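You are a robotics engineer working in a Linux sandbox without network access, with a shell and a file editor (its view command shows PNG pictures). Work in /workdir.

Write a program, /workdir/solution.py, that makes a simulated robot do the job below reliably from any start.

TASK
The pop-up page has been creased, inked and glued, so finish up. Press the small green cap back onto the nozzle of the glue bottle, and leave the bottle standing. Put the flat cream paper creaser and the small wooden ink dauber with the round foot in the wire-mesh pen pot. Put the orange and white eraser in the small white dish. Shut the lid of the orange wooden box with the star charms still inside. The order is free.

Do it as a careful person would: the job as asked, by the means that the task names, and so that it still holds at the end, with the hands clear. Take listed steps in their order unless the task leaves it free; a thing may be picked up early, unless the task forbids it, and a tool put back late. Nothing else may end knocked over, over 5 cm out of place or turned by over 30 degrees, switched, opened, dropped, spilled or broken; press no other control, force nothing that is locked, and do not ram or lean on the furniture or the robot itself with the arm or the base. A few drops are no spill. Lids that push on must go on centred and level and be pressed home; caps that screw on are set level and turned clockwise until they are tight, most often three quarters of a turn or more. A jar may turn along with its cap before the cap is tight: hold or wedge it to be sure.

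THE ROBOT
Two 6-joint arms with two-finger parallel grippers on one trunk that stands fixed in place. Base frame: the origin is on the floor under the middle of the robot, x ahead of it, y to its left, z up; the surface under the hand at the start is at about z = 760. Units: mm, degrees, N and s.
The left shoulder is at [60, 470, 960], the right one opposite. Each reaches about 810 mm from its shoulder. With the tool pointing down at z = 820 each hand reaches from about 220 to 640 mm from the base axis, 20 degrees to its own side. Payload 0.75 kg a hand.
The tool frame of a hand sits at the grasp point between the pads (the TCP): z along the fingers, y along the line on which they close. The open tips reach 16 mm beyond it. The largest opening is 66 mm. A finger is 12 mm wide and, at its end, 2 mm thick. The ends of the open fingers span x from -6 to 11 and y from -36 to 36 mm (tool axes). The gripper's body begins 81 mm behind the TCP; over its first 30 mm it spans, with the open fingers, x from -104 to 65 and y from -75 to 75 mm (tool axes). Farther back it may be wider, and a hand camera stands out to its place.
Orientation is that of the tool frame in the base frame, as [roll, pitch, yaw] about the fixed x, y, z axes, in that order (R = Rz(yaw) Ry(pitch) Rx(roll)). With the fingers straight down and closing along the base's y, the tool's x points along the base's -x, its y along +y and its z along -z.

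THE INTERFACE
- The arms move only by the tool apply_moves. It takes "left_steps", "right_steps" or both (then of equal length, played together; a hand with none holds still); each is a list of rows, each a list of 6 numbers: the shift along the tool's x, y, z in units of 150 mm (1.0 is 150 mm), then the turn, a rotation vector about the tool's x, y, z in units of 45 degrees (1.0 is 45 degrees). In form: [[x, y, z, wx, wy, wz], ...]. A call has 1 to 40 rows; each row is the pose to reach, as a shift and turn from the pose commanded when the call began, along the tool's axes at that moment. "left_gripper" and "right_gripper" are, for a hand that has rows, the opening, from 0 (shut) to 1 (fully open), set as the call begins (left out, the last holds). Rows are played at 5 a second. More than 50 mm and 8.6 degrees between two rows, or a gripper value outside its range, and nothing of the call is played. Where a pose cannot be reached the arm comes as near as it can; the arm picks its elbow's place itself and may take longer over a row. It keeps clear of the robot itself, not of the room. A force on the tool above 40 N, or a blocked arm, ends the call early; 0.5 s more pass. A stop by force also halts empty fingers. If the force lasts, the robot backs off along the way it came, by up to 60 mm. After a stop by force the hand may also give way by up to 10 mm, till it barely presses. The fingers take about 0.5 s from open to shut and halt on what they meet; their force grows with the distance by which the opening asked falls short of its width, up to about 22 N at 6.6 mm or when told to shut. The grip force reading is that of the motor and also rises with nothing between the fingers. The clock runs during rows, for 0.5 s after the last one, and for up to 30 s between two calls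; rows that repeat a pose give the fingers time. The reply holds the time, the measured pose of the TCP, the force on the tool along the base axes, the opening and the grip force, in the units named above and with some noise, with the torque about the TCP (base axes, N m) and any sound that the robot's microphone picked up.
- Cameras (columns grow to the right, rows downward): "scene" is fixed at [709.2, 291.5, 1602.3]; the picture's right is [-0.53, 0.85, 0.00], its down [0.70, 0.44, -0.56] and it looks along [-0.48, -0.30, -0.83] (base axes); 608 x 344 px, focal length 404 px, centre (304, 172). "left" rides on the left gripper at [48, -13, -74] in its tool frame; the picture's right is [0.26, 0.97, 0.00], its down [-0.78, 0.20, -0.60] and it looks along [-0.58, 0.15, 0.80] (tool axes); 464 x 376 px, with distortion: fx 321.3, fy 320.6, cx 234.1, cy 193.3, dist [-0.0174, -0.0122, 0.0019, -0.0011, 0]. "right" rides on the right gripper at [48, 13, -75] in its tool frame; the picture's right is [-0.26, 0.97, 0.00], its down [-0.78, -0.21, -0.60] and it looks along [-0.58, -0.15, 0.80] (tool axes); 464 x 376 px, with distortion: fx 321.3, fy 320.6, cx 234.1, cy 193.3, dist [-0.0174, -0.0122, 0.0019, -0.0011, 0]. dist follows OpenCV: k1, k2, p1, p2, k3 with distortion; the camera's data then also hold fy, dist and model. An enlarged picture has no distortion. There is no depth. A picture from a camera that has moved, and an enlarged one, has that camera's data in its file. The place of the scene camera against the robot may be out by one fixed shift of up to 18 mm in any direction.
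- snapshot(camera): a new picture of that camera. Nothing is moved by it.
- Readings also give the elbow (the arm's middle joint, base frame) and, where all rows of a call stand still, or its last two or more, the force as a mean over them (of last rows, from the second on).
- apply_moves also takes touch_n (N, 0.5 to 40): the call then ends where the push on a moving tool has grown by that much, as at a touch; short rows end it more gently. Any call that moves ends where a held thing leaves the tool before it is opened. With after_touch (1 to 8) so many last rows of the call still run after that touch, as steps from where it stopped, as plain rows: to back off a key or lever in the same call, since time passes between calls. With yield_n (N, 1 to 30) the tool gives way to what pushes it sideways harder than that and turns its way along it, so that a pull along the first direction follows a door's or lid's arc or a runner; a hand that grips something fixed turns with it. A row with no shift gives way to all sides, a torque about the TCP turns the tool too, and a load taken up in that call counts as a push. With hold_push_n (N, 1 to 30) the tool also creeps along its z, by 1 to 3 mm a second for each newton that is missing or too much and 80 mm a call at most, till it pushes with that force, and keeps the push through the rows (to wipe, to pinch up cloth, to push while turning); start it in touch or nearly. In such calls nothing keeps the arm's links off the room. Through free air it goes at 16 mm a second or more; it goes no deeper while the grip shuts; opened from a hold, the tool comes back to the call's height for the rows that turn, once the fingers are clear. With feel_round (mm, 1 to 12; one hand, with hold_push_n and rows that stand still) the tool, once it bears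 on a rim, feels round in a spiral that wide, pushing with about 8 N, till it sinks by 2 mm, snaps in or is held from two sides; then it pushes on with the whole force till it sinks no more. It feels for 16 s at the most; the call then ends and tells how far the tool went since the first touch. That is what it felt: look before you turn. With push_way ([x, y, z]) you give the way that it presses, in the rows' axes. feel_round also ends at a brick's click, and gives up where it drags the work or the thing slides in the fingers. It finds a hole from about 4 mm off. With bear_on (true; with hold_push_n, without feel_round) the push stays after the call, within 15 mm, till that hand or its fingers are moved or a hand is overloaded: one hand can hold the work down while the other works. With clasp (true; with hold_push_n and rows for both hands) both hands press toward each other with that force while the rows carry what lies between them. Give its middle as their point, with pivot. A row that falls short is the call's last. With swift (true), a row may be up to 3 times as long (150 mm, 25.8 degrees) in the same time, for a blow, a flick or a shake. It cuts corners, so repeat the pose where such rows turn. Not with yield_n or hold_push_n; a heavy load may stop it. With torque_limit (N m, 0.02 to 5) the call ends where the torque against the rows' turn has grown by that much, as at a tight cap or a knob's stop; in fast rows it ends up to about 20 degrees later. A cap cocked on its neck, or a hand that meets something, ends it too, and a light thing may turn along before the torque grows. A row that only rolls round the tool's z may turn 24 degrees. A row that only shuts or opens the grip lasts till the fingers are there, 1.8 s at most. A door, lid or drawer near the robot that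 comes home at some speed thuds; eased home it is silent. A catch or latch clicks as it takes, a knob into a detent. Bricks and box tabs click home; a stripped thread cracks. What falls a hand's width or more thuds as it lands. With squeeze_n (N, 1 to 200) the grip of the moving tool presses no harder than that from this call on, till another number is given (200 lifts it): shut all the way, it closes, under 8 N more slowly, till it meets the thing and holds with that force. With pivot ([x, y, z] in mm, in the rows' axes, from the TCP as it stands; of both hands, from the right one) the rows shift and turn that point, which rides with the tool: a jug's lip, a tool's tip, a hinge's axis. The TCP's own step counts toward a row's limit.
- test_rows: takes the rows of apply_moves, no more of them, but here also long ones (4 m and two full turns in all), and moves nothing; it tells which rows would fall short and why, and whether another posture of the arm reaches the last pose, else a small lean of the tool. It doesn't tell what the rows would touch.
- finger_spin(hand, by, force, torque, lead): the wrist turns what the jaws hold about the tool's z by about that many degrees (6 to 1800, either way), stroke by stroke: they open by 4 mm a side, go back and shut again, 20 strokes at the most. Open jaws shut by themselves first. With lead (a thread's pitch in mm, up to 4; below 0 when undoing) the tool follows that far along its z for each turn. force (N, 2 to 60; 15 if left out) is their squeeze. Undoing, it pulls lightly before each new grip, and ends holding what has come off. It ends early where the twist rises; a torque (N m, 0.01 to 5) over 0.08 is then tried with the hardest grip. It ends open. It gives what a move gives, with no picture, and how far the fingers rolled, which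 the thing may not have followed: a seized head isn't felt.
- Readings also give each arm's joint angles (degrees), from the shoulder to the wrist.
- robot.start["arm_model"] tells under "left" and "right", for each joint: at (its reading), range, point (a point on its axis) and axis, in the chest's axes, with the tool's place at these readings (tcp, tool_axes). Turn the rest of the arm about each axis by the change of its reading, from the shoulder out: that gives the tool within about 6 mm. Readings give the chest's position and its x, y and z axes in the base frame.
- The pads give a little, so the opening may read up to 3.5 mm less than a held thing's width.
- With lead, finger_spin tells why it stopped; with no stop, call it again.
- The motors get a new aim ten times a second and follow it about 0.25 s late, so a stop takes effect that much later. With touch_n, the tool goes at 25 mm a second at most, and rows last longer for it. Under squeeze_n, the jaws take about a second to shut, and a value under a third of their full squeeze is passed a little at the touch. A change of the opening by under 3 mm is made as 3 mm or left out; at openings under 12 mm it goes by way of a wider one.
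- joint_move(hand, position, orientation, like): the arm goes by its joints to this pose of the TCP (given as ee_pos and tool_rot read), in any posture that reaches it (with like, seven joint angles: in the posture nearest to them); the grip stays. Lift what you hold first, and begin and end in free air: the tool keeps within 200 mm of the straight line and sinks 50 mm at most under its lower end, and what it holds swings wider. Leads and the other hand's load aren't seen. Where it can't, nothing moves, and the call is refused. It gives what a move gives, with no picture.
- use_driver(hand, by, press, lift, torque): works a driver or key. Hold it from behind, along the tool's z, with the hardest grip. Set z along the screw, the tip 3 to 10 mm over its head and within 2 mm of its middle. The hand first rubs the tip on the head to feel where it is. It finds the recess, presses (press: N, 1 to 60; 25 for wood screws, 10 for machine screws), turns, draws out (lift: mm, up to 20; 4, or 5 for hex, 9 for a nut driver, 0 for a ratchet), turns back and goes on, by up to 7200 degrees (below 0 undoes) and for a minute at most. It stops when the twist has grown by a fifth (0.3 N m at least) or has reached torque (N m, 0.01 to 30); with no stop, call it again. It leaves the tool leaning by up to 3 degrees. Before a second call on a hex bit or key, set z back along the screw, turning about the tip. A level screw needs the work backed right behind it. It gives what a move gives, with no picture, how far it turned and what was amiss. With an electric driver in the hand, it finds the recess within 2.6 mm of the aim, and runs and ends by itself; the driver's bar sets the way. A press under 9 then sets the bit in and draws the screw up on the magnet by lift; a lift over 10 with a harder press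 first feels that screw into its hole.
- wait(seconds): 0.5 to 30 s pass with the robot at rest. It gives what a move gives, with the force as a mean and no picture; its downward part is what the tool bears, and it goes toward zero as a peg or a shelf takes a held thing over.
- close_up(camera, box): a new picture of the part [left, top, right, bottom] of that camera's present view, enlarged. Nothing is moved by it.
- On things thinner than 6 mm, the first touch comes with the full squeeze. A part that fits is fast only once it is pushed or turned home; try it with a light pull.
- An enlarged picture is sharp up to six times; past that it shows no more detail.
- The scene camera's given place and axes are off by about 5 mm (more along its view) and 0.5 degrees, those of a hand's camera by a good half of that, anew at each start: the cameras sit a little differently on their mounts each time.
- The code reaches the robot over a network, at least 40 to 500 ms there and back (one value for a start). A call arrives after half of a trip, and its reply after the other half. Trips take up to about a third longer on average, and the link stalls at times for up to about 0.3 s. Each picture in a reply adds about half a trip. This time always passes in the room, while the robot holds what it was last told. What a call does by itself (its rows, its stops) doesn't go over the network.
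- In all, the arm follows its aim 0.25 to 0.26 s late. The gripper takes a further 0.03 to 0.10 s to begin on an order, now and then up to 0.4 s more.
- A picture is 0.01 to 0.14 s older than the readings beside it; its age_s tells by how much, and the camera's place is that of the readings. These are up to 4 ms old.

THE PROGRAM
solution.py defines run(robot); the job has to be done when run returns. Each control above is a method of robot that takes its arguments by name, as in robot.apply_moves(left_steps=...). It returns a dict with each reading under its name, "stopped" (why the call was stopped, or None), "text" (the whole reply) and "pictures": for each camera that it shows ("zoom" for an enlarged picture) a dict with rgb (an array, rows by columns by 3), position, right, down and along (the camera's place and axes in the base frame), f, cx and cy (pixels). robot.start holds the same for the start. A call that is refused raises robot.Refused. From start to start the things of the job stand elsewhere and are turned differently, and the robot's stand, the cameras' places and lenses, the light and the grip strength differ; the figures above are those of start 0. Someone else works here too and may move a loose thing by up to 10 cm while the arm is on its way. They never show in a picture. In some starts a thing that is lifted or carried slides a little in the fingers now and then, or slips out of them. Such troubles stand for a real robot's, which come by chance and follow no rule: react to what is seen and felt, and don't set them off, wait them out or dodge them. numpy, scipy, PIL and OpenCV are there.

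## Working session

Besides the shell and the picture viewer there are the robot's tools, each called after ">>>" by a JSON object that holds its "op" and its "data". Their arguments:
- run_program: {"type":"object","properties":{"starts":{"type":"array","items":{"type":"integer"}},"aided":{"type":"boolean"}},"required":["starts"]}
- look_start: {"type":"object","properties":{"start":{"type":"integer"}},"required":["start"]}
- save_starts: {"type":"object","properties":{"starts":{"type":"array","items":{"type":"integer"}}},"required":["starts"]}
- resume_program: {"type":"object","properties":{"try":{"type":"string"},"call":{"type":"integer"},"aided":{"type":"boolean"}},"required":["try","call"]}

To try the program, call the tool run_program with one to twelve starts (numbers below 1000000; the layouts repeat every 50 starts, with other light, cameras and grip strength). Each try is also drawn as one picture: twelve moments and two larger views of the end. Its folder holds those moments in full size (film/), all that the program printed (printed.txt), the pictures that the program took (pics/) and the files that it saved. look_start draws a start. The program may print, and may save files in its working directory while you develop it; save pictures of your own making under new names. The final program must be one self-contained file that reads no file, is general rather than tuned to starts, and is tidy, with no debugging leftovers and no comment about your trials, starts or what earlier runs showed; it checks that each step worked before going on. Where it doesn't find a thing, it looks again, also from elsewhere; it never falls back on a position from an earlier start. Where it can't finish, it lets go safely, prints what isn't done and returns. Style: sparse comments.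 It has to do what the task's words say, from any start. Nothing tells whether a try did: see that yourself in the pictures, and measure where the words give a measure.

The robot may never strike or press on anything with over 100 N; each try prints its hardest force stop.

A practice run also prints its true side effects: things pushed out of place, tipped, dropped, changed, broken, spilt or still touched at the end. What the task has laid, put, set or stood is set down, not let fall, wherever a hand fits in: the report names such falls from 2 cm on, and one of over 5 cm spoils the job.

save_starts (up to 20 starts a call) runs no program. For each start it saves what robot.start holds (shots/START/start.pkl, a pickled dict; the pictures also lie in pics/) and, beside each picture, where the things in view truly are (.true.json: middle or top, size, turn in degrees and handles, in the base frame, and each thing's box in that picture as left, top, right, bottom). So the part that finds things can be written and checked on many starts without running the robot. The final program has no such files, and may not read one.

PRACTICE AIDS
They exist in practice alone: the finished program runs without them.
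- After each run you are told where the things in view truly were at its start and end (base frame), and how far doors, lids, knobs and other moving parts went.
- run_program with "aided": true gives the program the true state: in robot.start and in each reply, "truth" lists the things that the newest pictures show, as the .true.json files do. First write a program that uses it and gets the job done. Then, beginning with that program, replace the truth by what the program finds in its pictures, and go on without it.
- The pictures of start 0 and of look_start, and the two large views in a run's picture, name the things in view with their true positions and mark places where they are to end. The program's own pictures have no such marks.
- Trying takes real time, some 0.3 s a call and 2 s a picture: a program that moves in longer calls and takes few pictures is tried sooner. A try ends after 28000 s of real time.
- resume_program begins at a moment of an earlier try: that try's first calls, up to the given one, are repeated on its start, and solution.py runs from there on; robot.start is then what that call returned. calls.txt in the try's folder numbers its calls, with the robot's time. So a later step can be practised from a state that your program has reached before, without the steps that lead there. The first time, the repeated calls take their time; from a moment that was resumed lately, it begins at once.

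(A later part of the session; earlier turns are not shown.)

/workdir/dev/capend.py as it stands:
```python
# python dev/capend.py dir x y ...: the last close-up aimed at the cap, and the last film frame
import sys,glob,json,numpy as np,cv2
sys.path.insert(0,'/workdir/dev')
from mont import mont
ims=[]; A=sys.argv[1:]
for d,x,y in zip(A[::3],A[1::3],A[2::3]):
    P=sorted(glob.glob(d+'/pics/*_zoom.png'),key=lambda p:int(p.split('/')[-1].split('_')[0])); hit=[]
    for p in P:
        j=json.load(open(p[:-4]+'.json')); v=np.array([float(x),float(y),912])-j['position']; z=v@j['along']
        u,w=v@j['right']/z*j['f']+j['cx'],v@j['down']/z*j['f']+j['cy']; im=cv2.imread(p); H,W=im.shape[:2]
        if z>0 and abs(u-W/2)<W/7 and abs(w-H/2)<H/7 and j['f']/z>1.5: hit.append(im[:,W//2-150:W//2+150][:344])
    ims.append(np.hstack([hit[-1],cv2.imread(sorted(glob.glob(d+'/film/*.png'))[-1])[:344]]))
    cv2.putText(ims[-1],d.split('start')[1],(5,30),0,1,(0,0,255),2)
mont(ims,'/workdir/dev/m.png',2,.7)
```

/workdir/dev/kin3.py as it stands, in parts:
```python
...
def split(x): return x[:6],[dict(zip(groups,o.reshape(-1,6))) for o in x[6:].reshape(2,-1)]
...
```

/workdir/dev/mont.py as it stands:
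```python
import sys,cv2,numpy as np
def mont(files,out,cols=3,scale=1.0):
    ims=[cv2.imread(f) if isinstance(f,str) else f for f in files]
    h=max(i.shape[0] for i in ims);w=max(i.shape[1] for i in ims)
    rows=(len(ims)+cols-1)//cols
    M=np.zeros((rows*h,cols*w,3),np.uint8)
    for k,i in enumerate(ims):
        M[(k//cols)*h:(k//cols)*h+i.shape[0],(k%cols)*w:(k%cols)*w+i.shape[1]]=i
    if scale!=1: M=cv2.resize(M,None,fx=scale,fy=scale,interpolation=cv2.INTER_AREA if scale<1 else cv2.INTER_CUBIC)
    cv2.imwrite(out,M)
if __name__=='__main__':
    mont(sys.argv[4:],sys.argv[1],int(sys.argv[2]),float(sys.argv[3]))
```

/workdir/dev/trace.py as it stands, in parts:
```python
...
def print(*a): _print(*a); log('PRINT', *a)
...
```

```bash
cd /workdir; python3 dev/capend.py runs/043_start342 502 -86 runs/043_start301 449 -51 runs/043_start313 451 -87; grep -n -i -E 'stop|force' runs/043_start349/calls.txt | cut -c1-260 | head; ls runs/043_start349
```

```text
calls.txt
film
film.png
pics
printed.txt
solution.py
```

View /workdir/dev/m.png

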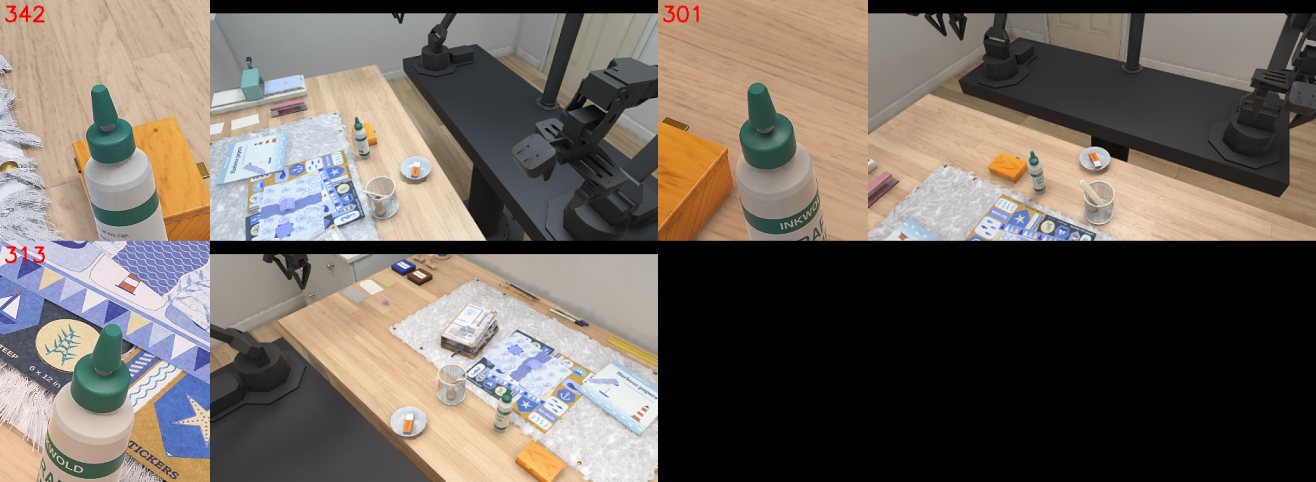

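```bash
cd /workdir; head -5 runs/043_start349/calls.txt | cut -c1-300; grep -n joint_move runs/043_start349/calls.txt | cut -c1-260; cat runs/043_start349/printed.txt
```

```text
1 0.9 s joint_move
2 1.8 s joint_move
3 4.7 s apply_moves
4 6.1 s apply_moves
5 6.3 s close_up
1:1 0.9 s joint_move
2:2 1.8 s joint_move
264:264 458.0 s joint_move
Setback: something has shifted.
All done.
```

>>> {"op": "run_program", "data": {"starts": [406,418,429,434,447]}}

```text
start 406: the program ran to its end; ended at 489 s after 282 calls; force stops 0; side effects: none; picture: runs/044_start406/film.png
truly, at the start (base frame, mm): eraser middle [330.0, -155.0, 766.0], turned -148.0 degrees; trinket dish middle [359.0, 30.0, 773.0], turned 179.0 degrees; glue bottle middle [492.0, -126.0, 845.0], turned -161.0 degrees; ink dauber middle [374.0, 175.0, 795.0], turned 86.0 degrees; pen pot middle [488.0, 48.0, 809.0], turned -98.0 degrees; trinket box lid middle [530.0, -230.0, 821.0], turned to 110.0 degrees (shut 0.0, open 110.0); bone folder middle [295.0, 224.0, 763.0], turned 83.0 degrees; star charm middle [472.0, -202.0, 765.0], turned -81.0 degrees; wooden trinket box middle [480.0, -230.0, 774.0], turned -90.0 degrees; star charm middle [473.0, -260.0, 765.0], turned -41.0 degrees; star charm middle [489.0, -231.0, 765.0], turned -61.0 degrees; glue cap middle [500.0, -30.0, 771.0], turned -90.0 degrees; kelp sticker middle [593.0, -154.0, 774.0], its own corners [[579.0, -125.0, 774.0], [579.0, -182.0, 774.0], [607.0, -182.0, 774.0], [607.0, -125.0, 774.0]], 100% lying open; fair winds sticker middle [626.0, -154.0, 774.0], its own corners [[614.0, -125.0, 774.0], [614.0, -182.0, 774.0], [638.0, -182.0, 774.0], [638.0, -125.0, 774.0]], 100% lying open;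 starfish sticker middle [621.0, -92.0, 774.0], its own corners [[601.0, -66.0, 774.0], [601.0, -118.0, 774.0], [651.0, -118.0, 774.0], [651.0, -66.0, 774.0]], 100% lying open; kelp chipboard shape middle [600.0, -11.0, 775.0], turned -90.0 degrees
truly, at the end (base frame, mm): eraser middle [359.0, 30.0, 771.0], turned -128.0 degrees; trinket dish middle [359.0, 30.0, 773.0], turned 179.0 degrees; glue bottle middle [492.0, -126.0, 845.0], turned -161.0 degrees; ink dauber middle [496.0, 27.0, 800.0], turned 33.0 degrees; pen pot middle [488.0, 48.0, 809.0], turned -98.0 degrees; trinket box lid middle [478.0, -230.0, 791.0], turned to -0.0 degrees (shut 0.0, open 110.0); bone folder middle [491.0, 40.0, 826.0], turned -74.0 degrees
truly, parts that move: trinket box lid turns from 0 (shut) to 110 (open) degrees: 110 at the start, -0 to 110 on the way, -0 at the end; journal cover turns from 0 (shut) to 190 (open) degrees: -0 at the start, -0 to -0 on the way, -0 at the end; first journal insert turns from 0 (shut) to 180 (open) degrees: -0 at the start, -0 to -0 on the way, -0 at the end; second journal insert turns from 0 (shut) to 175 (open) degrees: -0 at the start, -0 to -0 on the way, -0 at the end; third journal insert turns from 0 (shut) to 160 (open) degrees: -0 at the start, -0 to -0 on the way, -0 at the end; stapler arm turns from 0 (shut) to 7 (open) degrees: -0 at the start, -0 to -0 on the way, -0 at the end
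All done.

start 418: the program ran to its end; ended at 447 s after 274 calls; force stops 0; side effects: none; picture: runs/044_start418/film.png
truly, at the start (base frame, mm): eraser middle [308.0, -144.0, 766.0], turned -104.0 degrees; trinket dish middle [380.0, 169.0, 773.0], turned -127.0 degrees; glue bottle middle [503.0, -76.0, 845.0], turned 125.0 degrees; ink dauber middle [495.0, 222.0, 795.0], turned 127.0 degrees; pen pot middle [505.0, 130.0, 809.0], turned -90.0 degrees; trinket box lid middle [530.0, -180.0, 821.0], turned to 110.0 degrees (shut 0.0, open 110.0); bone folder middle [466.0, 314.0, 763.0], turned -165.0 degrees; star charm middle [472.0, -152.0, 765.0], turned -81.0 degrees; wooden trinket box middle [480.0, -180.0, 774.0], turned -90.0 degrees; star charm middle [473.0, -210.0, 765.0], turned -41.0 degrees; star charm middle [489.0, -181.0, 765.0], turned -61.0 degrees; glue cap middle [500.0, 20.0, 771.0], turned -90.0 degrees; kelp sticker middle [593.0, -104.0, 774.0], its own corners [[579.0, -75.0, 774.0], [579.0, -132.0, 774.0], [607.0, -132.0, 774.0], [607.0, -75.0, 774.0]], 100% lying open; sailing boat chipboard shape middle [598.0, 83.0, 775.0], turned -90.0 degrees; seahorse chipboard shape middle [610.0, 149.0, 775.0], turned -90.0 degrees; lighthouse chipboard shape middle [612.0, 120.0, 775.0], turned -90.0 degrees
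truly, at the end (base frame, mm): eraser middle [379.0, 169.0, 771.0], turned 75.0 degrees; trinket dish middle [380.0, 169.0, 773.0], turned -127.0 degrees; glue bottle middle [505.0, -77.0, 845.0], turned 125.0 degrees; ink dauber middle [521.0, 120.0, 801.0], turned 1.0 degrees; pen pot middle [505.0, 130.0, 809.0], turned -90.0 degrees; trinket box lid middle [479.0, -180.0, 791.0], turned to -0.0 degrees (shut 0.0, open 110.0); bone folder middle [514.0, 131.0, 826.0], turned -17.0 degrees
truly, parts that move: trinket box lid turns from 0 (shut) to 110 (open) degrees: 110 at the start, -0 to 110 on the way, -0 at the end; journal cover turns from 0 (shut) to 190 (open) degrees: -0 at the start, -0 to -0 on the way, -0 at the end; first journal insert turns from 0 (shut) to 180 (open) degrees: -0 at the start, -0 to -0 on the way, -0 at the end; second journal insert turns from 0 (shut) to 175 (open) degrees: -0 at the start, -0 to -0 on the way, -0 at the end; third journal insert turns from 0 (shut) to 160 (open) degrees: -0 at the start, -0 to -0 on the way, -0 at the end; stapler arm turns from 0 (shut) to 7 (open) degrees: -0 at the start, -0 to -0 on the way, -0 at the end
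All done.

start 429: the program ran to its end; ended at 532 s after 298 calls; force stops 0; side effects: none; picture: runs/044_start429/film.png
truly, at the start (base frame, mm): eraser middle [315.0, -89.0, 766.0], turned 118.0 degrees; trinket dish middle [292.0, 78.0, 773.0], turned 88.0 degrees; glue bottle middle [412.0, -88.0, 845.0], turned -152.0 degrees; ink dauber middle [444.0, 316.0, 795.0], turned 103.0 degrees; pen pot middle [430.0, 121.0, 809.0], turned 6.0 degrees; trinket box lid middle [480.0, -180.0, 821.0], turned to 110.0 degrees (shut 0.0, open 110.0); bone folder middle [346.0, 256.0, 763.0], turned -141.0 degrees; glue cap middle [450.0, 20.0, 771.0], turned -90.0 degrees; star charm middle [422.0, -152.0, 765.0], turned -81.0 degrees; wooden trinket box middle [430.0, -180.0, 774.0], turned -90.0 degrees; seahorse chipboard shape middle [560.0, 149.0, 775.0], turned -90.0 degrees; sailing boat chipboard shape middle [548.0, 83.0, 775.0], turned -90.0 degrees; star charm middle [423.0, -210.0, 765.0], turned -41.0 degrees; star charm middle [439.0, -181.0, 765.0], turned -61.0 degrees; lighthouse chipboard shape middle [562.0, 120.0, 775.0], turned -90.0 degrees; kelp chipboard shape middle [550.0, 39.0, 775.0], turned -90.0 degrees
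truly, at the end (base frame, mm): eraser middle [292.0, 78.0, 771.0], turned 61.0 degrees; trinket dish middle [292.0, 78.0, 773.0], turned 88.0 degrees; glue bottle middle [412.0, -88.0, 845.0], turned -152.0 degrees; ink dauber middle [434.0, 126.0, 799.0], turned -63.0 degrees; pen pot middle [430.0, 121.0, 809.0], turned 6.0 degrees; trinket box lid middle [429.0, -180.0, 791.0], turned to -0.0 degrees (shut 0.0, open 110.0); bone folder middle [434.0, 105.0, 828.0], turned -14.0 degrees; glue cap middle [412.0, -88.0, 922.0], turned -83.0 degrees
truly, parts that move: trinket box lid turns from 0 (shut) to 110 (open) degrees: 110 at the start, -0 to 110 on the way, -0 at the end; journal cover turns from 0 (shut) to 190 (open) degrees: -0 at the start, -0 to -0 on the way, -0 at the end; first journal insert turns from 0 (shut) to 180 (open) degrees: -0 at the start, -0 to -0 on the way, -0 at the end; second journal insert turns from 0 (shut) to 175 (open) degrees: -0 at the start, -0 to -0 on the way, -0 at the end; stapler arm turns from 0 (shut) to 7 (open) degrees: -0 at the start, -0 to -0 on the way, -0 at the end; third journal insert turns from 0 (shut) to 160 (open) degrees: -0 at the start, -0 to -0 on the way, -0 at the end
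Setback: something has shifted.
All done.

start 434: the program ran to its end; ended at 656 s after 346 calls; force stops 0; side effects: none; picture: runs/044_start434/film.png
truly, at the start (base frame, mm): eraser middle [323.0, -231.0, 766.0], turned 19.0 degrees; trinket dish middle [326.0, -32.0, 773.0], turned 76.0 degrees; glue bottle middle [452.0, -180.0, 845.0], turned -161.0 degrees; ink dauber middle [396.0, 257.0, 795.0], turned 126.0 degrees; pen pot middle [449.0, 67.0, 809.0], turned -168.0 degrees; trinket box lid middle [480.0, -280.0, 821.0], turned to 110.0 degrees (shut 0.0, open 110.0); bone folder middle [293.0, 206.0, 763.0], turned -126.0 degrees; glue cap middle [450.0, -80.0, 771.0], turned -90.0 degrees; wooden trinket box middle [430.0, -280.0, 774.0], turned -90.0 degrees; star charm middle [422.0, -252.0, 765.0], turned -81.0 degrees; star charm middle [423.0, -310.0, 765.0], turned -41.0 degrees; star charm middle [438.0, -281.0, 765.0], turned -61.0 degrees; sailing boat chipboard shape middle [548.0, -17.0, 775.0], turned -90.0 degrees; seahorse chipboard shape middle [560.0, 49.0, 775.0], turned -90.0 degrees; lighthouse chipboard shape middle [562.0, 20.0, 775.0], turned -90.0 degrees; kelp chipboard shape middle [550.0, -61.0, 775.0], turned -90.0 degrees
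truly, at the end (base frame, mm): eraser middle [326.0, -33.0, 771.0], turned 28.0 degrees; trinket dish middle [326.0, -32.0, 773.0], turned 76.0 degrees; glue bottle middle [452.0, -180.0, 845.0], turned -161.0 degrees; ink dauber middle [471.0, 60.0, 800.0], turned 100.0 degrees; pen pot middle [449.0, 67.0, 809.0], turned -168.0 degrees; trinket box lid middle [430.0, -280.0, 791.0], turned to -0.0 degrees (shut 0.0, open 110.0); bone folder middle [457.0, 63.0, 826.0], turned -20.0 degrees; glue cap middle [452.0, -180.0, 922.0], turned 96.0 degrees; wooden trinket box middle [430.0, -280.0, 774.0], turned -90.0 degrees
truly, parts that move: trinket box lid turns from 0 (shut) to 110 (open) degrees: 110 at the start, -0 to 110 on the way, -0 at the end; journal cover turns from 0 (shut) to 190 (open) degrees: -0 at the start, -0 to -0 on the way, -0 at the end; first journal insert turns from 0 (shut) to 180 (open) degrees: -0 at the start, -0 to -0 on the way, -0 at the end; second journal insert turns from 0 (shut) to 175 (open) degrees: -0 at the start, -0 to -0 on the way, -0 at the end; third journal insert turns from 0 (shut) to 160 (open) degrees: -0 at the start, -0 to -0 on the way, -0 at the end
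Setback: the dauber slipped out of the fingers.
All done.

start 447: the program ran to its end; ended at 426 s after 263 calls; force stops 0; side effects: none; picture: runs/044_start447/film.png
truly, at the start (base frame, mm): eraser middle [309.0, -104.0, 766.0], turned 106.0 degrees; trinket dish middle [347.0, 8.0, 773.0], turned 176.0 degrees; glue bottle middle [418.0, -141.0, 845.0], turned 151.0 degrees; ink dauber middle [398.0, 259.0, 795.0], turned 121.0 degrees; pen pot middle [433.0, 137.0, 809.0], turned 145.0 degrees; trinket box lid middle [480.0, -230.0, 821.0], turned to 110.0 degrees (shut 0.0, open 110.0); bone folder middle [282.0, 246.0, 763.0], turned 58.0 degrees; glue cap middle [450.0, -30.0, 771.0], turned -90.0 degrees; star charm middle [422.0, -202.0, 765.0], turned -81.0 degrees; wooden trinket box middle [430.0, -230.0, 774.0], turned -90.0 degrees; star charm middle [423.0, -260.0, 765.0], turned -41.0 degrees; star charm middle [439.0, -231.0, 765.0], turned -61.0 degrees; seahorse chipboard shape middle [560.0, 99.0, 775.0], turned -90.0 degrees; sailing boat chipboard shape middle [548.0, 33.0, 775.0], turned -90.0 degrees; lighthouse chipboard shape middle [562.0, 70.0, 775.0], turned -90.0 degrees; kelp chipboard shape middle [550.0, -11.0, 775.0], turned -90.0 degrees
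truly, at the end (base frame, mm): eraser middle [349.0, 7.0, 771.0], turned 74.0 degrees; trinket dish middle [347.0, 8.0, 773.0], turned 176.0 degrees; glue bottle middle [418.0, -141.0, 845.0], turned 151.0 degrees; ink dauber middle [441.0, 153.0, 800.0], turned -166.0 degrees; pen pot middle [433.0, 137.0, 809.0], turned 145.0 degrees; trinket box lid middle [429.0, -230.0, 791.0], turned to -0.0 degrees (shut 0.0, open 110.0); bone folder middle [442.0, 139.0, 827.0], turned 47.0 degrees; glue cap middle [418.0, -141.0, 922.0], turned 23.0 degrees; wooden trinket box middle [430.0, -230.0, 774.0], turned -90.0 degrees
truly, parts that move: trinket box lid turns from 0 (shut) to 110 (open) degrees: 110 at the start, -0 to 110 on the way, -0 at the end; journal cover turns from 0 (shut) to 190 (open) degrees: -0 at the start, -0 to -0 on the way, -0 at the end; first journal insert turns from 0 (shut) to 180 (open) degrees: -0 at the start, -0 to -0 on the way, -0 at the end; second journal insert turns from 0 (shut) to 175 (open) degrees: -0 at the start, -0 to -0 on the way, -0 at the end; third journal insert turns from 0 (shut) to 160 (open) degrees: -0 at the start, -0 to -0 on the way, -0 at the end; stapler arm turns from 0 (shut) to 7 (open) degrees: -0 at the start, -0 to -0 on the way, -0 at the end
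All done.
```

```bash
cd /workdir; python3 dev/capend.py runs/044_start406 492 -126 runs/044_start418 505 -77; sed -n 235,270p runs/043_start349/calls.txt; ls runs/043_start349/pics | grep png | tail -14
```

```text
235 409.1 s apply_moves
236 410.7 s apply_moves
237 415.6 s apply_moves
238 415.8 s close_up
239 420.2 s apply_moves
240 420.4 s close_up
241 425.9 s apply_moves
242 430.0 s apply_moves
243 430.2 s close_up
244 430.5 s close_up
245 431.1 s close_up
246 434.1 s apply_moves
247 434.3 s close_up
248 434.6 s close_up
249 435.1 s close_up
250 436.3 s apply_moves
251 438.2 s apply_moves
252 439.5 s apply_moves
253 440.8 s apply_moves
254 442.5 s apply_moves
255 443.8 s apply_moves
256 445.1 s apply_moves
257 446.4 s apply_moves
258 447.7 s apply_moves
259 449.0 s apply_moves
260 450.3 s apply_moves
261 451.2 s apply_moves
262 453.1 s apply_moves
263 457.0 s apply_moves
264 458.0 s joint_move
265 466.1 s apply_moves
266 466.2 s close_up
267 466.5 s close_up
268 467.0 s close_up
269 469.1 s apply_moves
270 469.2 s close_up
283_zoom.png
284_zoom.png
302_zoom.png
303_zoom.png
304_zoom.png
306_zoom.png
307_zoom.png
308_zoom.png
309_zoom.png
310_zoom.png
318_zoom.png
319_zoom.png
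326_zoom.png
329_zoom.png
```

View /workdir/dev/m.png

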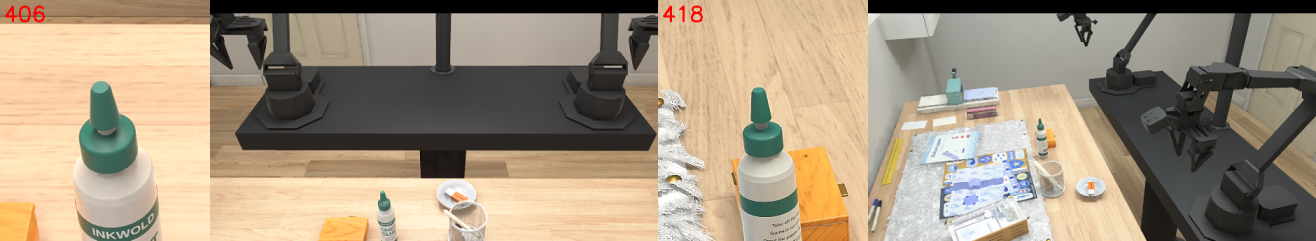

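```bash
cd /workdir
cat > solution.py <<'E'
def run(robot):
    keep = ('ee_pos', 'tool_rot', 'wrist_force', 'width', 'joint angles', 'stop', 'heard')
    show = lambda r: print('\n'.join(l[:300] for l in r['text'].split('\n') if any(k in l for k in keep) and not l.startswith(('right', 'truth'))))
    show(robot.start)
    r = robot.close_up(camera='left', box=[0, 0, 464, 376])
    r = robot.close_up(camera='scene', box=[0, 0, 608, 344])
    print([(t['name'], t['centre'], t['yaw'], t['tilt']) for t in r.get('truth') or [] if t['name'] in ('bone folder', 'glue cap', 'glue bottle')])
E
```

```text
(no output)
```

>>> {"op": "resume_program", "data": {"try": "runs/043_start349", "call": 260, "aided": true}}

```text
start 349: the program ran to its end; ended at 451 s after 2 calls; force stops 0; side effects: none; picture: runs/045_start349/film.png
truly, at the start (base frame, mm): eraser middle [300.0, -229.0, 766.0], turned 178.0 degrees; trinket dish middle [274.0, 19.0, 773.0], turned -3.0 degrees; glue bottle middle [332.0, -171.0, 845.0], turned -52.0 degrees; ink dauber middle [386.0, 189.0, 795.0], turned -69.0 degrees; pen pot middle [403.0, 25.0, 809.0], turned -22.0 degrees; trinket box lid middle [480.0, -280.0, 821.0], turned to 110.0 degrees (shut 0.0, open 110.0); bone folder middle [287.0, 190.0, 763.0], turned 81.0 degrees; glue cap middle [450.0, -80.0, 771.0], turned -90.0 degrees; wooden trinket box middle [430.0, -280.0, 774.0], turned -90.0 degrees; star charm middle [422.0, -252.0, 765.0], turned -81.0 degrees; star charm middle [423.0, -310.0, 765.0], turned -41.0 degrees; star charm middle [438.0, -281.0, 765.0], turned -61.0 degrees; seahorse chipboard shape middle [560.0, 49.0, 775.0], turned -90.0 degrees; sailing boat chipboard shape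 middle [548.0, -17.0, 775.0], turned -90.0 degrees; lighthouse chipboard shape middle [562.0, 20.0, 775.0], turned -90.0 degrees; kelp chipboard shape middle [550.0, -61.0, 775.0], turned -90.0 degrees
truly, at the end (base frame, mm): eraser middle [274.0, 19.0, 771.0], turned 165.0 degrees; trinket dish middle [274.0, 19.0, 773.0], turned -3.0 degrees; glue bottle middle [332.0, -171.0, 845.0], turned -52.0 degrees; ink dauber middle [401.0, 19.0, 799.0], turned -148.0 degrees; pen pot middle [403.0, 25.0, 809.0], turned -22.0 degrees; trinket box lid middle [429.0, -280.0, 791.0], turned to -0.0 degrees (shut 0.0, open 110.0); bone folder middle [287.0, 190.0, 763.0], turned 81.0 degrees; seahorse chipboard shape middle [560.0, 49.0, 775.0], turned -90.0 degrees; lighthouse chipboard shape middle [562.0, 20.0, 775.0], turned -90.0 degrees; glue cap middle [332.0, -171.0, 922.0], turned -28.0 degrees; sailing boat chipboard shape middle [548.0, -17.0, 775.0], turned -90.0 degrees; first journal insert middle [664.0, 177.0, 817.0], turned to -0.0 degrees (shut 0.0, open 180.0); journal middle [661.0, 173.0, 780.0], turned -90.0 degrees; second journal insert middle [666.0, 176.0, 806.0], turned to -0.0 degrees (shut 0.0, open 175.0); third journal insert middle [668.0, 174.0, 794.0], turned to -0.0 degrees (shut 0.0, open 160.0); journal cover middle [668.0, 178.0, 827.0], turned to -0.0 degrees (shut 0.0, open 190.0)
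truly, parts that move: trinket box lid turns from 0 (shut) to 110 (open) degrees: 110 at the start, -0 to 110 on the way, -0 at the end; journal cover turns from 0 (shut) to 190 (open) degrees: -0 at the start, -0 to -0 on the way, -0 at the end; first journal insert turns from 0 (shut) to 180 (open) degrees: -0 at the start, -0 to -0 on the way, -0 at the end; second journal insert turns from 0 (shut) to 175 (open) degrees: -0 at the start, -0 to -0 on the way, -0 at the end; third journal insert turns from 0 (shut) to 160 (open) degrees: -0 at the start, -0 to -0 on the way, -0 at the end
left_ee_pos: [303.0, 237.0, 780.1]
left_tool_rot: [-179.7, -26.9, -94.1]
left_wrist_force: [-7.7, 11.0, 20.3]
left_width: 40.6
left_joint angles: [29.9, 18.4, 0.0, 134.8, 61.3, 27.6, 60.1]
[('glue bottle', [332.0, -171.0, 845.0], -52.0, 0), ('bone folder', [287.0, 190.0, 763.0], 81.0, 0), ('glue cap', [332.0, -171.0, 922.0], -28.0, 0)]
```

>>> {"op": "resume_program", "data": {"try": "runs/043_start349", "call": 261, "aided": true}}

```text
start 349: the program ran to its end; ended at 452 s after 2 calls; force stops 1, the hardest at 54 N; side effects: none; picture: runs/046_start349/film.png
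truly, at the start (base frame, mm): eraser middle [300.0, -229.0, 766.0], turned 178.0 degrees; trinket dish middle [274.0, 19.0, 773.0], turned -3.0 degrees; glue bottle middle [332.0, -171.0, 845.0], turned -52.0 degrees; ink dauber middle [386.0, 189.0, 795.0], turned -69.0 degrees; pen pot middle [403.0, 25.0, 809.0], turned -22.0 degrees; trinket box lid middle [480.0, -280.0, 821.0], turned to 110.0 degrees (shut 0.0, open 110.0); bone folder middle [287.0, 190.0, 763.0], turned 81.0 degrees; glue cap middle [450.0, -80.0, 771.0], turned -90.0 degrees; wooden trinket box middle [430.0, -280.0, 774.0], turned -90.0 degrees; star charm middle [422.0, -252.0, 765.0], turned -81.0 degrees; star charm middle [423.0, -310.0, 765.0], turned -41.0 degrees; star charm middle [438.0, -281.0, 765.0], turned -61.0 degrees; seahorse chipboard shape middle [560.0, 49.0, 775.0], turned -90.0 degrees; sailing boat chipboard shape middle [548.0, -17.0, 775.0], turned -90.0 degrees; lighthouse chipboard shape middle [562.0, 20.0, 775.0], turned -90.0 degrees; kelp chipboard shape middle [550.0, -61.0, 775.0], turned -90.0 degrees
truly, at the end (base frame, mm): eraser middle [274.0, 19.0, 771.0], turned 165.0 degrees; trinket dish middle [274.0, 19.0, 773.0], turned -3.0 degrees; glue bottle middle [332.0, -171.0, 845.0], turned -52.0 degrees; ink dauber middle [401.0, 19.0, 799.0], turned -148.0 degrees; pen pot middle [403.0, 25.0, 809.0], turned -22.0 degrees; trinket box lid middle [429.0, -280.0, 791.0], turned to -0.0 degrees (shut 0.0, open 110.0); bone folder middle [287.0, 190.0, 763.0], turned 82.0 degrees; seahorse chipboard shape middle [560.0, 49.0, 775.0], turned -90.0 degrees; lighthouse chipboard shape middle [562.0, 20.0, 775.0], turned -90.0 degrees; glue cap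 middle [332.0, -171.0, 922.0], turned -28.0 degrees; sailing boat chipboard shape middle [548.0, -17.0, 775.0], turned -90.0 degrees; first journal insert middle [664.0, 177.0, 817.0], turned to -0.0 degrees (shut 0.0, open 180.0); journal middle [661.0, 173.0, 780.0], turned -90.0 degrees; second journal insert middle [666.0, 176.0, 806.0], turned to -0.0 degrees (shut 0.0, open 175.0); third journal insert middle [668.0, 174.0, 794.0], turned to -0.0 degrees (shut 0.0, open 160.0); journal cover middle [668.0, 178.0, 827.0], turned to -0.0 degrees (shut 0.0, open 190.0)
truly, parts that move: trinket box lid turns from 0 (shut) to 110 (open) degrees: 110 at the start, -0 to 110 on the way, -0 at the end; first journal insert turns from 0 (shut) to 180 (open) degrees: -0 at the start, -0 to -0 on the way, -0 at the end; second journal insert turns from 0 (shut) to 175 (open) degrees: -0 at the start, -0 to -0 on the way, -0 at the end; third journal insert turns from 0 (shut) to 160 (open) degrees: -0 at the start, -0 to -0 on the way, -0 at the end; journal cover turns from 0 (shut) to 190 (open) degrees: -0 at the start, -0 to -0 on the way, -0 at the end
left_ee_pos: [302.3, 236.8, 780.4]
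left_tool_rot: [-179.9, -27.2, -94.3]
left_wrist_force: [-0.3, -1.5, 0.2]
left_width: 26.0
left_joint angles: [29.7, 18.5, 0.0, 134.8, 61.6, 28.0, 59.6]
stops so far: 1, the hardest at 54 N
stopped in row 1 (left hand): the force on the tool passed its limit at 54 N (the readings are from after the stop); the commanded pose is now the measured one
[('glue bottle', [332.0, -171.0, 845.0], -52.0, 0), ('bone folder', [287.0, 190.0, 763.0], 82.0, 0), ('glue cap', [332.0, -171.0, 922.0], -28.0, 0)]
```

```bash
cd /workdir; cp dev/final_v3.py solution.py; md5sum solution.py; sed -n 1,22p solution.py; grep -n '#' solution.py | cut -c1-170; grep -n 'print(' solution.py
```

```text
f5ecf129aec313f5c28034701af91aa0  solution.py
"""Tidies the craft table: caps the glue, puts the tools and the eraser away, shuts the box.

Lengths are in mm, angles in degrees, poses are 4 x 4 matrices (or stacks of them) in the base frame.
"""
import itertools
import re

import cv2
import numpy as np
from scipy.linalg import block_diag
from scipy.spatial.transform import Rotation

TABLE, MAT = 760.0, 774.0
WORK_AREA = np.array([[230, -400], [570, 470]])
UP = np.array([0.0, 0.0, 1.0])


class Trouble(Exception):
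    """A step did not go as planned and has to be begun anew."""


# ---------------------------------------------------------------- geometry
22:# ---------------------------------------------------------------- geometry
91:# ---------------------------------------------------------------- arms
95:STIFFNESS = np.array([43.0, 265, 227, 10, 37, 10])  # N m a radian
123:        # Keep off the stretched elbow and the straight wrist.
239:        # The last rows of a long move are shorter, so that the arm does not overshoot.
315:# ---------------------------------------------------------------- pictures
396:# ---------------------------------------------------------------- calibration
558:        # The wobbles are mostly due to the arms' flaws, so they are alike in like postures.
580:# ---------------------------------------------------------------- things
713:# ---------------------------------------------------------------- seeing
715:# Lowest and highest tint of each colour, against the tint of the table's wood.
898:# ---------------------------------------------------------------- planning
1110:# ---------------------------------------------------------------- where things go
1116:    VIEW = 15, 140, 0  # height, span and slant of the look that checks the result
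1250:# ---------------------------------------------------------------- the table and what is on it
1253:# Place, heading and tilt of the left hand for looking over the table; the right hand mirrors them.
1445:# ---------------------------------------------------------------- the job
1485:        # Sinking follows an arc about the shoulder, which is to pass over the goal at half the depth.
1535:                print(f'Setback: {trouble}.')
1739:    print('Not done: ' + '; '.join(tasks) + '.' if tasks else 'All done.')
```

>>> {"op": "run_program", "data": {"starts": [503,510,521,525,538]}}

```text
start 503: the program ran to its end; ended at 614 s after 427 calls; force stops 0; side effects: none; picture: runs/047_start503/film.png
truly, at the start (base frame, mm): eraser middle [325.0, -208.0, 766.0], turned -87.0 degrees; trinket dish middle [296.0, -10.0, 773.0], turned -8.0 degrees; glue bottle middle [421.0, -92.0, 845.0], turned 106.0 degrees; ink dauber middle [460.0, 303.0, 795.0], turned -68.0 degrees; pen pot middle [432.0, 69.0, 809.0], turned 109.0 degrees; trinket box lid middle [480.0, -230.0, 821.0], turned to 110.0 degrees (shut 0.0, open 110.0); bone folder middle [324.0, 316.0, 763.0], turned -134.0 degrees; star charm middle [422.0, -202.0, 765.0], turned -81.0 degrees; wooden trinket box middle [430.0, -230.0, 774.0], turned -90.0 degrees; star charm middle [439.0, -231.0, 765.0], turned -61.0 degrees; star charm middle [423.0, -260.0, 765.0], turned -41.0 degrees; kelp sticker middle [543.0, -154.0, 774.0], its own corners [[529.0, -125.0, 774.0], [529.0, -182.0, 774.0], [557.0, -182.0, 774.0], [557.0, -125.0, 774.0]], 100% lying open; sailing boat chipboard shape middle [548.0, 33.0, 775.0], turned -90.0 degrees; fair winds sticker middle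 [576.0, -154.0, 774.0], its own corners [[564.0, -125.0, 774.0], [564.0, -182.0, 774.0], [588.0, -182.0, 774.0], [588.0, -125.0, 774.0]], 100% lying open; seahorse chipboard shape middle [560.0, 99.0, 775.0], turned -90.0 degrees; starfish sticker middle [571.0, -92.0, 774.0], its own corners [[551.0, -66.0, 774.0], [551.0, -118.0, 774.0], [601.0, -118.0, 774.0], [601.0, -66.0, 774.0]], 100% lying open
truly, at the end (base frame, mm): eraser middle [279.0, -16.0, 781.0], turned -162.0 degrees; trinket dish middle [296.0, -9.0, 773.0], turned -10.0 degrees; glue bottle middle [421.0, -92.0, 845.0], turned 106.0 degrees; ink dauber middle [450.0, 82.0, 800.0], turned -118.0 degrees; pen pot middle [432.0, 69.0, 809.0], turned 109.0 degrees; trinket box lid middle [430.0, -230.0, 791.0], turned to -0.0 degrees (shut 0.0, open 110.0); bone folder middle [439.0, 74.0, 827.0], turned 30.0 degrees; wooden trinket box middle [430.0, -230.0, 774.0], turned -90.0 degrees
truly, parts that move: trinket box lid turns from 0 (shut) to 110 (open) degrees: 110 at the start, -0 to 110 on the way, -0 at the end; journal cover turns from 0 (shut) to 190 (open) degrees: -0 at the start, -0 to -0 on the way, -0 at the end; first journal insert turns from 0 (shut) to 180 (open) degrees: -0 at the start, -0 to -0 on the way, -0 at the end; second journal insert turns from 0 (shut) to 175 (open) degrees: -0 at the start, -0 to -0 on the way, -0 at the end; third journal insert turns from 0 (shut) to 160 (open) degrees: -0 at the start, -0 to -0 on the way, -0 at the end; stapler arm turns from 0 (shut) to 7 (open) degrees: -0 at the start, -0 to -0 on the way, -0 at the end
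Setback: the way is not free.
Setback: the dish has been moved.
Setback: the dish has been moved.
Setback: the dish has been moved.
Setback: the dish has been moved.
Setback: the dish has been moved.
Setback: the dish has been moved.
Setback: the dish has been moved.
All done.

start 510: the program ran to its end; ended at 455 s after 272 calls; force stops 0; side effects: none; picture: runs/047_start510/film.png
truly, at the start (base frame, mm): eraser middle [305.0, -92.0, 766.0], turned -38.0 degrees; trinket dish middle [293.0, 6.0, 773.0], turned 91.0 degrees; glue bottle middle [445.0, 18.0, 845.0], turned -160.0 degrees; ink dauber middle [474.0, 258.0, 795.0], turned -35.0 degrees; pen pot middle [434.0, 113.0, 809.0], turned -74.0 degrees; trinket box lid middle [480.0, -230.0, 821.0], turned to 110.0 degrees (shut 0.0, open 110.0); bone folder middle [278.0, 244.0, 763.0], turned -123.0 degrees; star charm middle [422.0, -202.0, 765.0], turned -81.0 degrees; glue cap middle [450.0, -30.0, 771.0], turned -90.0 degrees; wooden trinket box middle [430.0, -230.0, 774.0], turned -90.0 degrees; star charm middle [439.0, -231.0, 765.0], turned -61.0 degrees; star charm middle [423.0, -260.0, 765.0], turned -41.0 degrees; kelp sticker middle [543.0, -154.0, 774.0], its own corners [[529.0, -125.0, 774.0], [529.0, -182.0, 774.0], [557.0, -182.0, 774.0], [557.0, -125.0, 774.0]], 100% lying open; kelp chipboard shape middle [550.0, -10.0, 775.0], turned -90.0 degrees; starfish sticker middle [571.0, -92.0, 774.0], its own corners [[551.0, -66.0, 774.0], [551.0, -118.0, 774.0], [601.0, -118.0, 774.0], [601.0, -66.0, 774.0]], 100% lying open; fair winds sticker middle [576.0, -154.0, 774.0], its own corners [[564.0, -125.0, 774.0], [564.0, -182.0, 774.0], [588.0, -182.0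, 774.0], [588.0, -125.0, 774.0]], 100% lying open
truly, at the end (base frame, mm): eraser middle [293.0, 7.0, 771.0], turned -22.0 degrees; trinket dish middle [293.0, 6.0, 773.0], turned 91.0 degrees; glue bottle middle [445.0, 18.0, 845.0], turned -160.0 degrees; ink dauber middle [445.0, 108.0, 799.0], turned 88.0 degrees; pen pot middle [434.0, 113.0, 809.0], turned -74.0 degrees; trinket box lid middle [429.0, -230.0, 791.0], turned to -0.0 degrees (shut 0.0, open 110.0); bone folder middle [439.0, 121.0, 828.0], turned 0.0 degrees; wooden trinket box middle [429.0, -230.0, 774.0], turned -90.0 degrees
truly, parts that move: trinket box lid turns from 0 (shut) to 110 (open) degrees: 110 at the start, -0 to 110 on the way, -0 at the end; journal cover turns from 0 (shut) to 190 (open) degrees: -0 at the start, -0 to -0 on the way, -0 at the end; first journal insert turns from 0 (shut) to 180 (open) degrees: -0 at the start, -0 to -0 on the way, -0 at the end; second journal insert turns from 0 (shut) to 175 (open) degrees: -0 at the start, -0 to -0 on the way, -0 at the end; third journal insert turns from 0 (shut) to 160 (open) degrees: -0 at the start, -0 to -0 on the way, -0 at the end
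All done.

start 521: the program ran to its end; ended at 492 s after 258 calls; force stops 0; side effects: none; picture: runs/047_start521/film.png
truly, at the start (base frame, mm): eraser middle [301.0, -178.0, 766.0], turned 18.0 degrees; trinket dish middle [316.0, -40.0, 773.0], turned 2.0 degrees; glue bottle middle [473.0, -189.0, 845.0], turned -173.0 degrees; ink dauber middle [465.0, 244.0, 795.0], turned 53.0 degrees; pen pot middle [379.0, 97.0, 809.0], turned 20.0 degrees; trinket box lid middle [480.0, -280.0, 821.0], turned to 110.0 degrees (shut 0.0, open 110.0); bone folder middle [359.0, 244.0, 763.0], turned -86.0 degrees; star charm middle [422.0, -252.0, 765.0], turned -81.0 degrees; wooden trinket box middle [430.0, -280.0, 774.0], turned -90.0 degrees; star charm middle [438.0, -281.0, 765.0], turned -61.0 degrees; star charm middle [423.0, -310.0, 765.0], turned -41.0 degrees; glue cap middle [450.0, -80.0, 771.0], turned -90.0 degrees; kelp sticker middle [543.0, -204.0, 774.0], its own corners [[529.0, -175.0, 774.0], [529.0, -232.0, 774.0], [557.0, -232.0, 774.0], [557.0, -175.0, 774.0]], 100% lying open; fair winds sticker middle [576.0, -204.0, 774.0], its own corners [[564.0, -175.0, 774.0], [564.0, -232.0, 774.0], [588.0, -232.0, 774.0], [588.0, -175.0, 774.0]], 100% lying open; starfish sticker middle [571.0, -142.0, 774.0], its own corners [[551.0, -116.0, 774.0], [551.0, -168.0, 774.0], [601.0, -168.0, 774.0], [601.0, -116.0, 774.0]], 100% lying open; sailing boat chipboard shape middle [548.0, -17.0, 775.0], turned -90.0 degrees
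truly, at the end (base frame, mm): eraser middle [316.0, -40.0, 771.0], turned 43.0 degrees; trinket dish middle [316.0, -40.0, 773.0], turned 2.0 degrees; glue bottle middle [473.0, -189.0, 845.0], turned -173.0 degrees; ink dauber middle [374.0, 106.0, 799.0], turned -124.0 degrees; pen pot middle [379.0, 97.0, 809.0], turned 20.0 degrees; trinket box lid middle [429.0, -280.0, 791.0], turned to -0.0 degrees (shut 0.0, open 110.0); bone folder middle [388.0, 89.0, 827.0], turned 10.0 degrees; glue cap middle [473.0, -189.0, 922.0], turned -164.0 degrees; wooden trinket box middle [429.0, -280.0, 774.0], turned -90.0 degrees
truly, parts that move: trinket box lid turns from 0 (shut) to 110 (open) degrees: 110 at the start, -0 to 110 on the way, -0 at the end; journal cover turns from 0 (shut) to 190 (open) degrees: -0 at the start, -0 to -0 on the way, -0 at the end; first journal insert turns from 0 (shut) to 180 (open) degrees: -0 at the start, -0 to -0 on the way, -0 at the end; second journal insert turns from 0 (shut) to 175 (open) degrees: -0 at the start, -0 to -0 on the way, -0 at the end; third journal insert turns from 0 (shut) to 160 (open) degrees: -0 at the start, -0 to -0 on the way, -0 at the end
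All done.

start 525: the program ran to its end; ended at 539 s after 286 calls; force stops 1, the hardest at 49 N; side effects: none; picture: runs/047_start525/film.png
truly, at the start (base frame, mm): eraser middle [309.0, -230.0, 766.0], turned 104.0 degrees; trinket dish middle [267.0, -74.0, 773.0], turned 0.0 degrees; glue bottle middle [476.0, -112.0, 845.0], turned -171.0 degrees; ink dauber middle [468.0, 247.0, 795.0], turned 142.0 degrees; pen pot middle [434.0, 142.0, 809.0], turned 51.0 degrees; trinket box lid middle [480.0, -230.0, 821.0], turned to 110.0 degrees (shut 0.0, open 110.0); bone folder middle [292.0, 280.0, 763.0], turned -147.0 degrees; glue cap middle [450.0, -30.0, 771.0], turned -90.0 degrees; star charm middle [422.0, -202.0, 765.0], turned -81.0 degrees; wooden trinket box middle [430.0, -230.0, 774.0], turned -90.0 degrees; star charm middle [439.0, -231.0, 765.0], turned -61.0 degrees; star charm middle [423.0, -260.0, 765.0], turned -41.0 degrees; sailing boat chipboard shape middle [548.0, 33.0, 775.0], turned -90.0 degrees; kelp chipboard shape middle [550.0, -11.0, 775.0], turned -90.0 degrees; kelp sticker middle [543.0, -154.0, 774.0], its own corners [[529.0, -125.0, 774.0], [529.0, -182.0, 774.0], [557.0, -182.0, 774.0], [557.0, -125.0, 774.0]], 100% lying open; seahorse chipboard shape middle [560.0, 99.0, 775.0], turned -90.0 degrees
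truly, at the end (base frame, mm): eraser middle [267.0, -74.0, 771.0], turned 35.0 degrees; trinket dish middle [267.0, -74.0, 773.0], turned 1.0 degrees; glue bottle middle [475.0, -112.0, 845.0], turned -171.0 degrees; ink dauber middle [357.0, 191.0, 799.0], turned -149.0 degrees; pen pot middle [362.0, 210.0, 809.0], turned 53.0 degrees; trinket box lid middle [429.0, -230.0, 791.0], turned to -0.0 degrees (shut 0.0, open 110.0); bone folder middle [366.0, 204.0, 827.0], turned -86.0 degrees; wooden trinket box middle [429.0, -230.0, 774.0], turned -90.0 degrees
truly, parts that move: trinket box lid turns from 0 (shut) to 110 (open) degrees: 110 at the start, -0 to 110 on the way, -0 at the end; journal cover turns from 0 (shut) to 190 (open) degrees: -0 at the start, -0 to -0 on the way, -0 at the end; first journal insert turns from 0 (shut) to 180 (open) degrees: -0 at the start, -0 to -0 on the way, -0 at the end; second journal insert turns from 0 (shut) to 175 (open) degrees: -0 at the start, -0 to -0 on the way, -0 at the end; third journal insert turns from 0 (shut) to 160 (open) degrees: -0 at the start, -0 to -0 on the way, -0 at the end; stapler arm turns from 0 (shut) to 7 (open) degrees: -0 at the start, -0 to -0 on the way, -0 at the end
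Setback: something has shifted.
All done.

start 538: the program ran to its end; ended at 553 s after 333 calls; force stops 0; side effects: none; picture: runs/047_start538/film.png
truly, at the start (base frame, mm): eraser middle [350.0, -150.0, 766.0], turned -68.0 degrees; trinket dish middle [324.0, -45.0, 773.0], turned 0.0 degrees; glue bottle middle [417.0, -137.0, 845.0], turned 79.0 degrees; ink dauber middle [460.0, 288.0, 795.0], turned -147.0 degrees; pen pot middle [453.0, 35.0, 809.0], turned 93.0 degrees; trinket box lid middle [480.0, -230.0, 821.0], turned to 110.0 degrees (shut 0.0, open 110.0); bone folder middle [359.0, 144.0, 763.0], turned 78.0 degrees; wooden trinket box middle [430.0, -230.0, 774.0], turned -90.0 degrees; star charm middle [423.0, -260.0, 765.0], turned -41.0 degrees; glue cap middle [450.0, -30.0, 771.0], turned -90.0 degrees; star charm middle [422.0, -202.0, 765.0], turned -81.0 degrees; star charm middle [439.0, -231.0, 765.0], turned -61.0 degrees; seahorse chipboard shape middle [560.0, 99.0, 775.0], turned -90.0 degrees; sailing boat chipboard shape middle [548.0, 33.0, 775.0], turned -90.0 degrees; lighthouse chipboard shape middle [562.0, 70.0, 775.0], turned -90.0 degrees; kelp chipboard shape middle [550.0, -11.0, 775.0], turned -90.0 degrees
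truly, at the end (base frame, mm): eraser middle [324.0, -45.0, 771.0], turned 40.0 degrees; trinket dish middle [324.0, -45.0, 773.0], turned 0.0 degrees; glue bottle middle [414.0, -137.0, 845.0], turned 79.0 degrees; ink dauber middle [467.0, 27.0, 799.0], turned -23.0 degrees; pen pot middle [453.0, 35.0, 809.0], turned 93.0 degrees; trinket box lid middle [430.0, -230.0, 791.0], turned to -0.0 degrees (shut 0.0, open 110.0); bone folder middle [459.0, 40.0, 828.0], turned -11.0 degrees; glue cap middle [414.0, -137.0, 922.0], turned -135.0 degrees; wooden trinket box middle [430.0, -230.0, 774.0], turned -90.0 degrees
truly, parts that move: trinket box lid turns from 0 (shut) to 110 (open) degrees: 110 at the start, -0 to 110 on the way, -0 at the end; journal cover turns from 0 (shut) to 190 (open) degrees: -0 at the start, -0 to -0 on the way, -0 at the end; first journal insert turns from 0 (shut) to 180 (open) degrees: -0 at the start, -0 to -0 on the way, -0 at the end; second journal insert turns from 0 (shut) to 175 (open) degrees: -0 at the start, -0 to -0 on the way, -0 at the end; third journal insert turns from 0 (shut) to 160 (open) degrees: -0 at the start, -0 to -0 on the way, -0 at the end; stapler arm turns from 0 (shut) to 7 (open) degrees: -0 at the start, -0 to -0 on the way, -0 at the end
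Setback: the creaser slipped out of the fingers.
All done.
```

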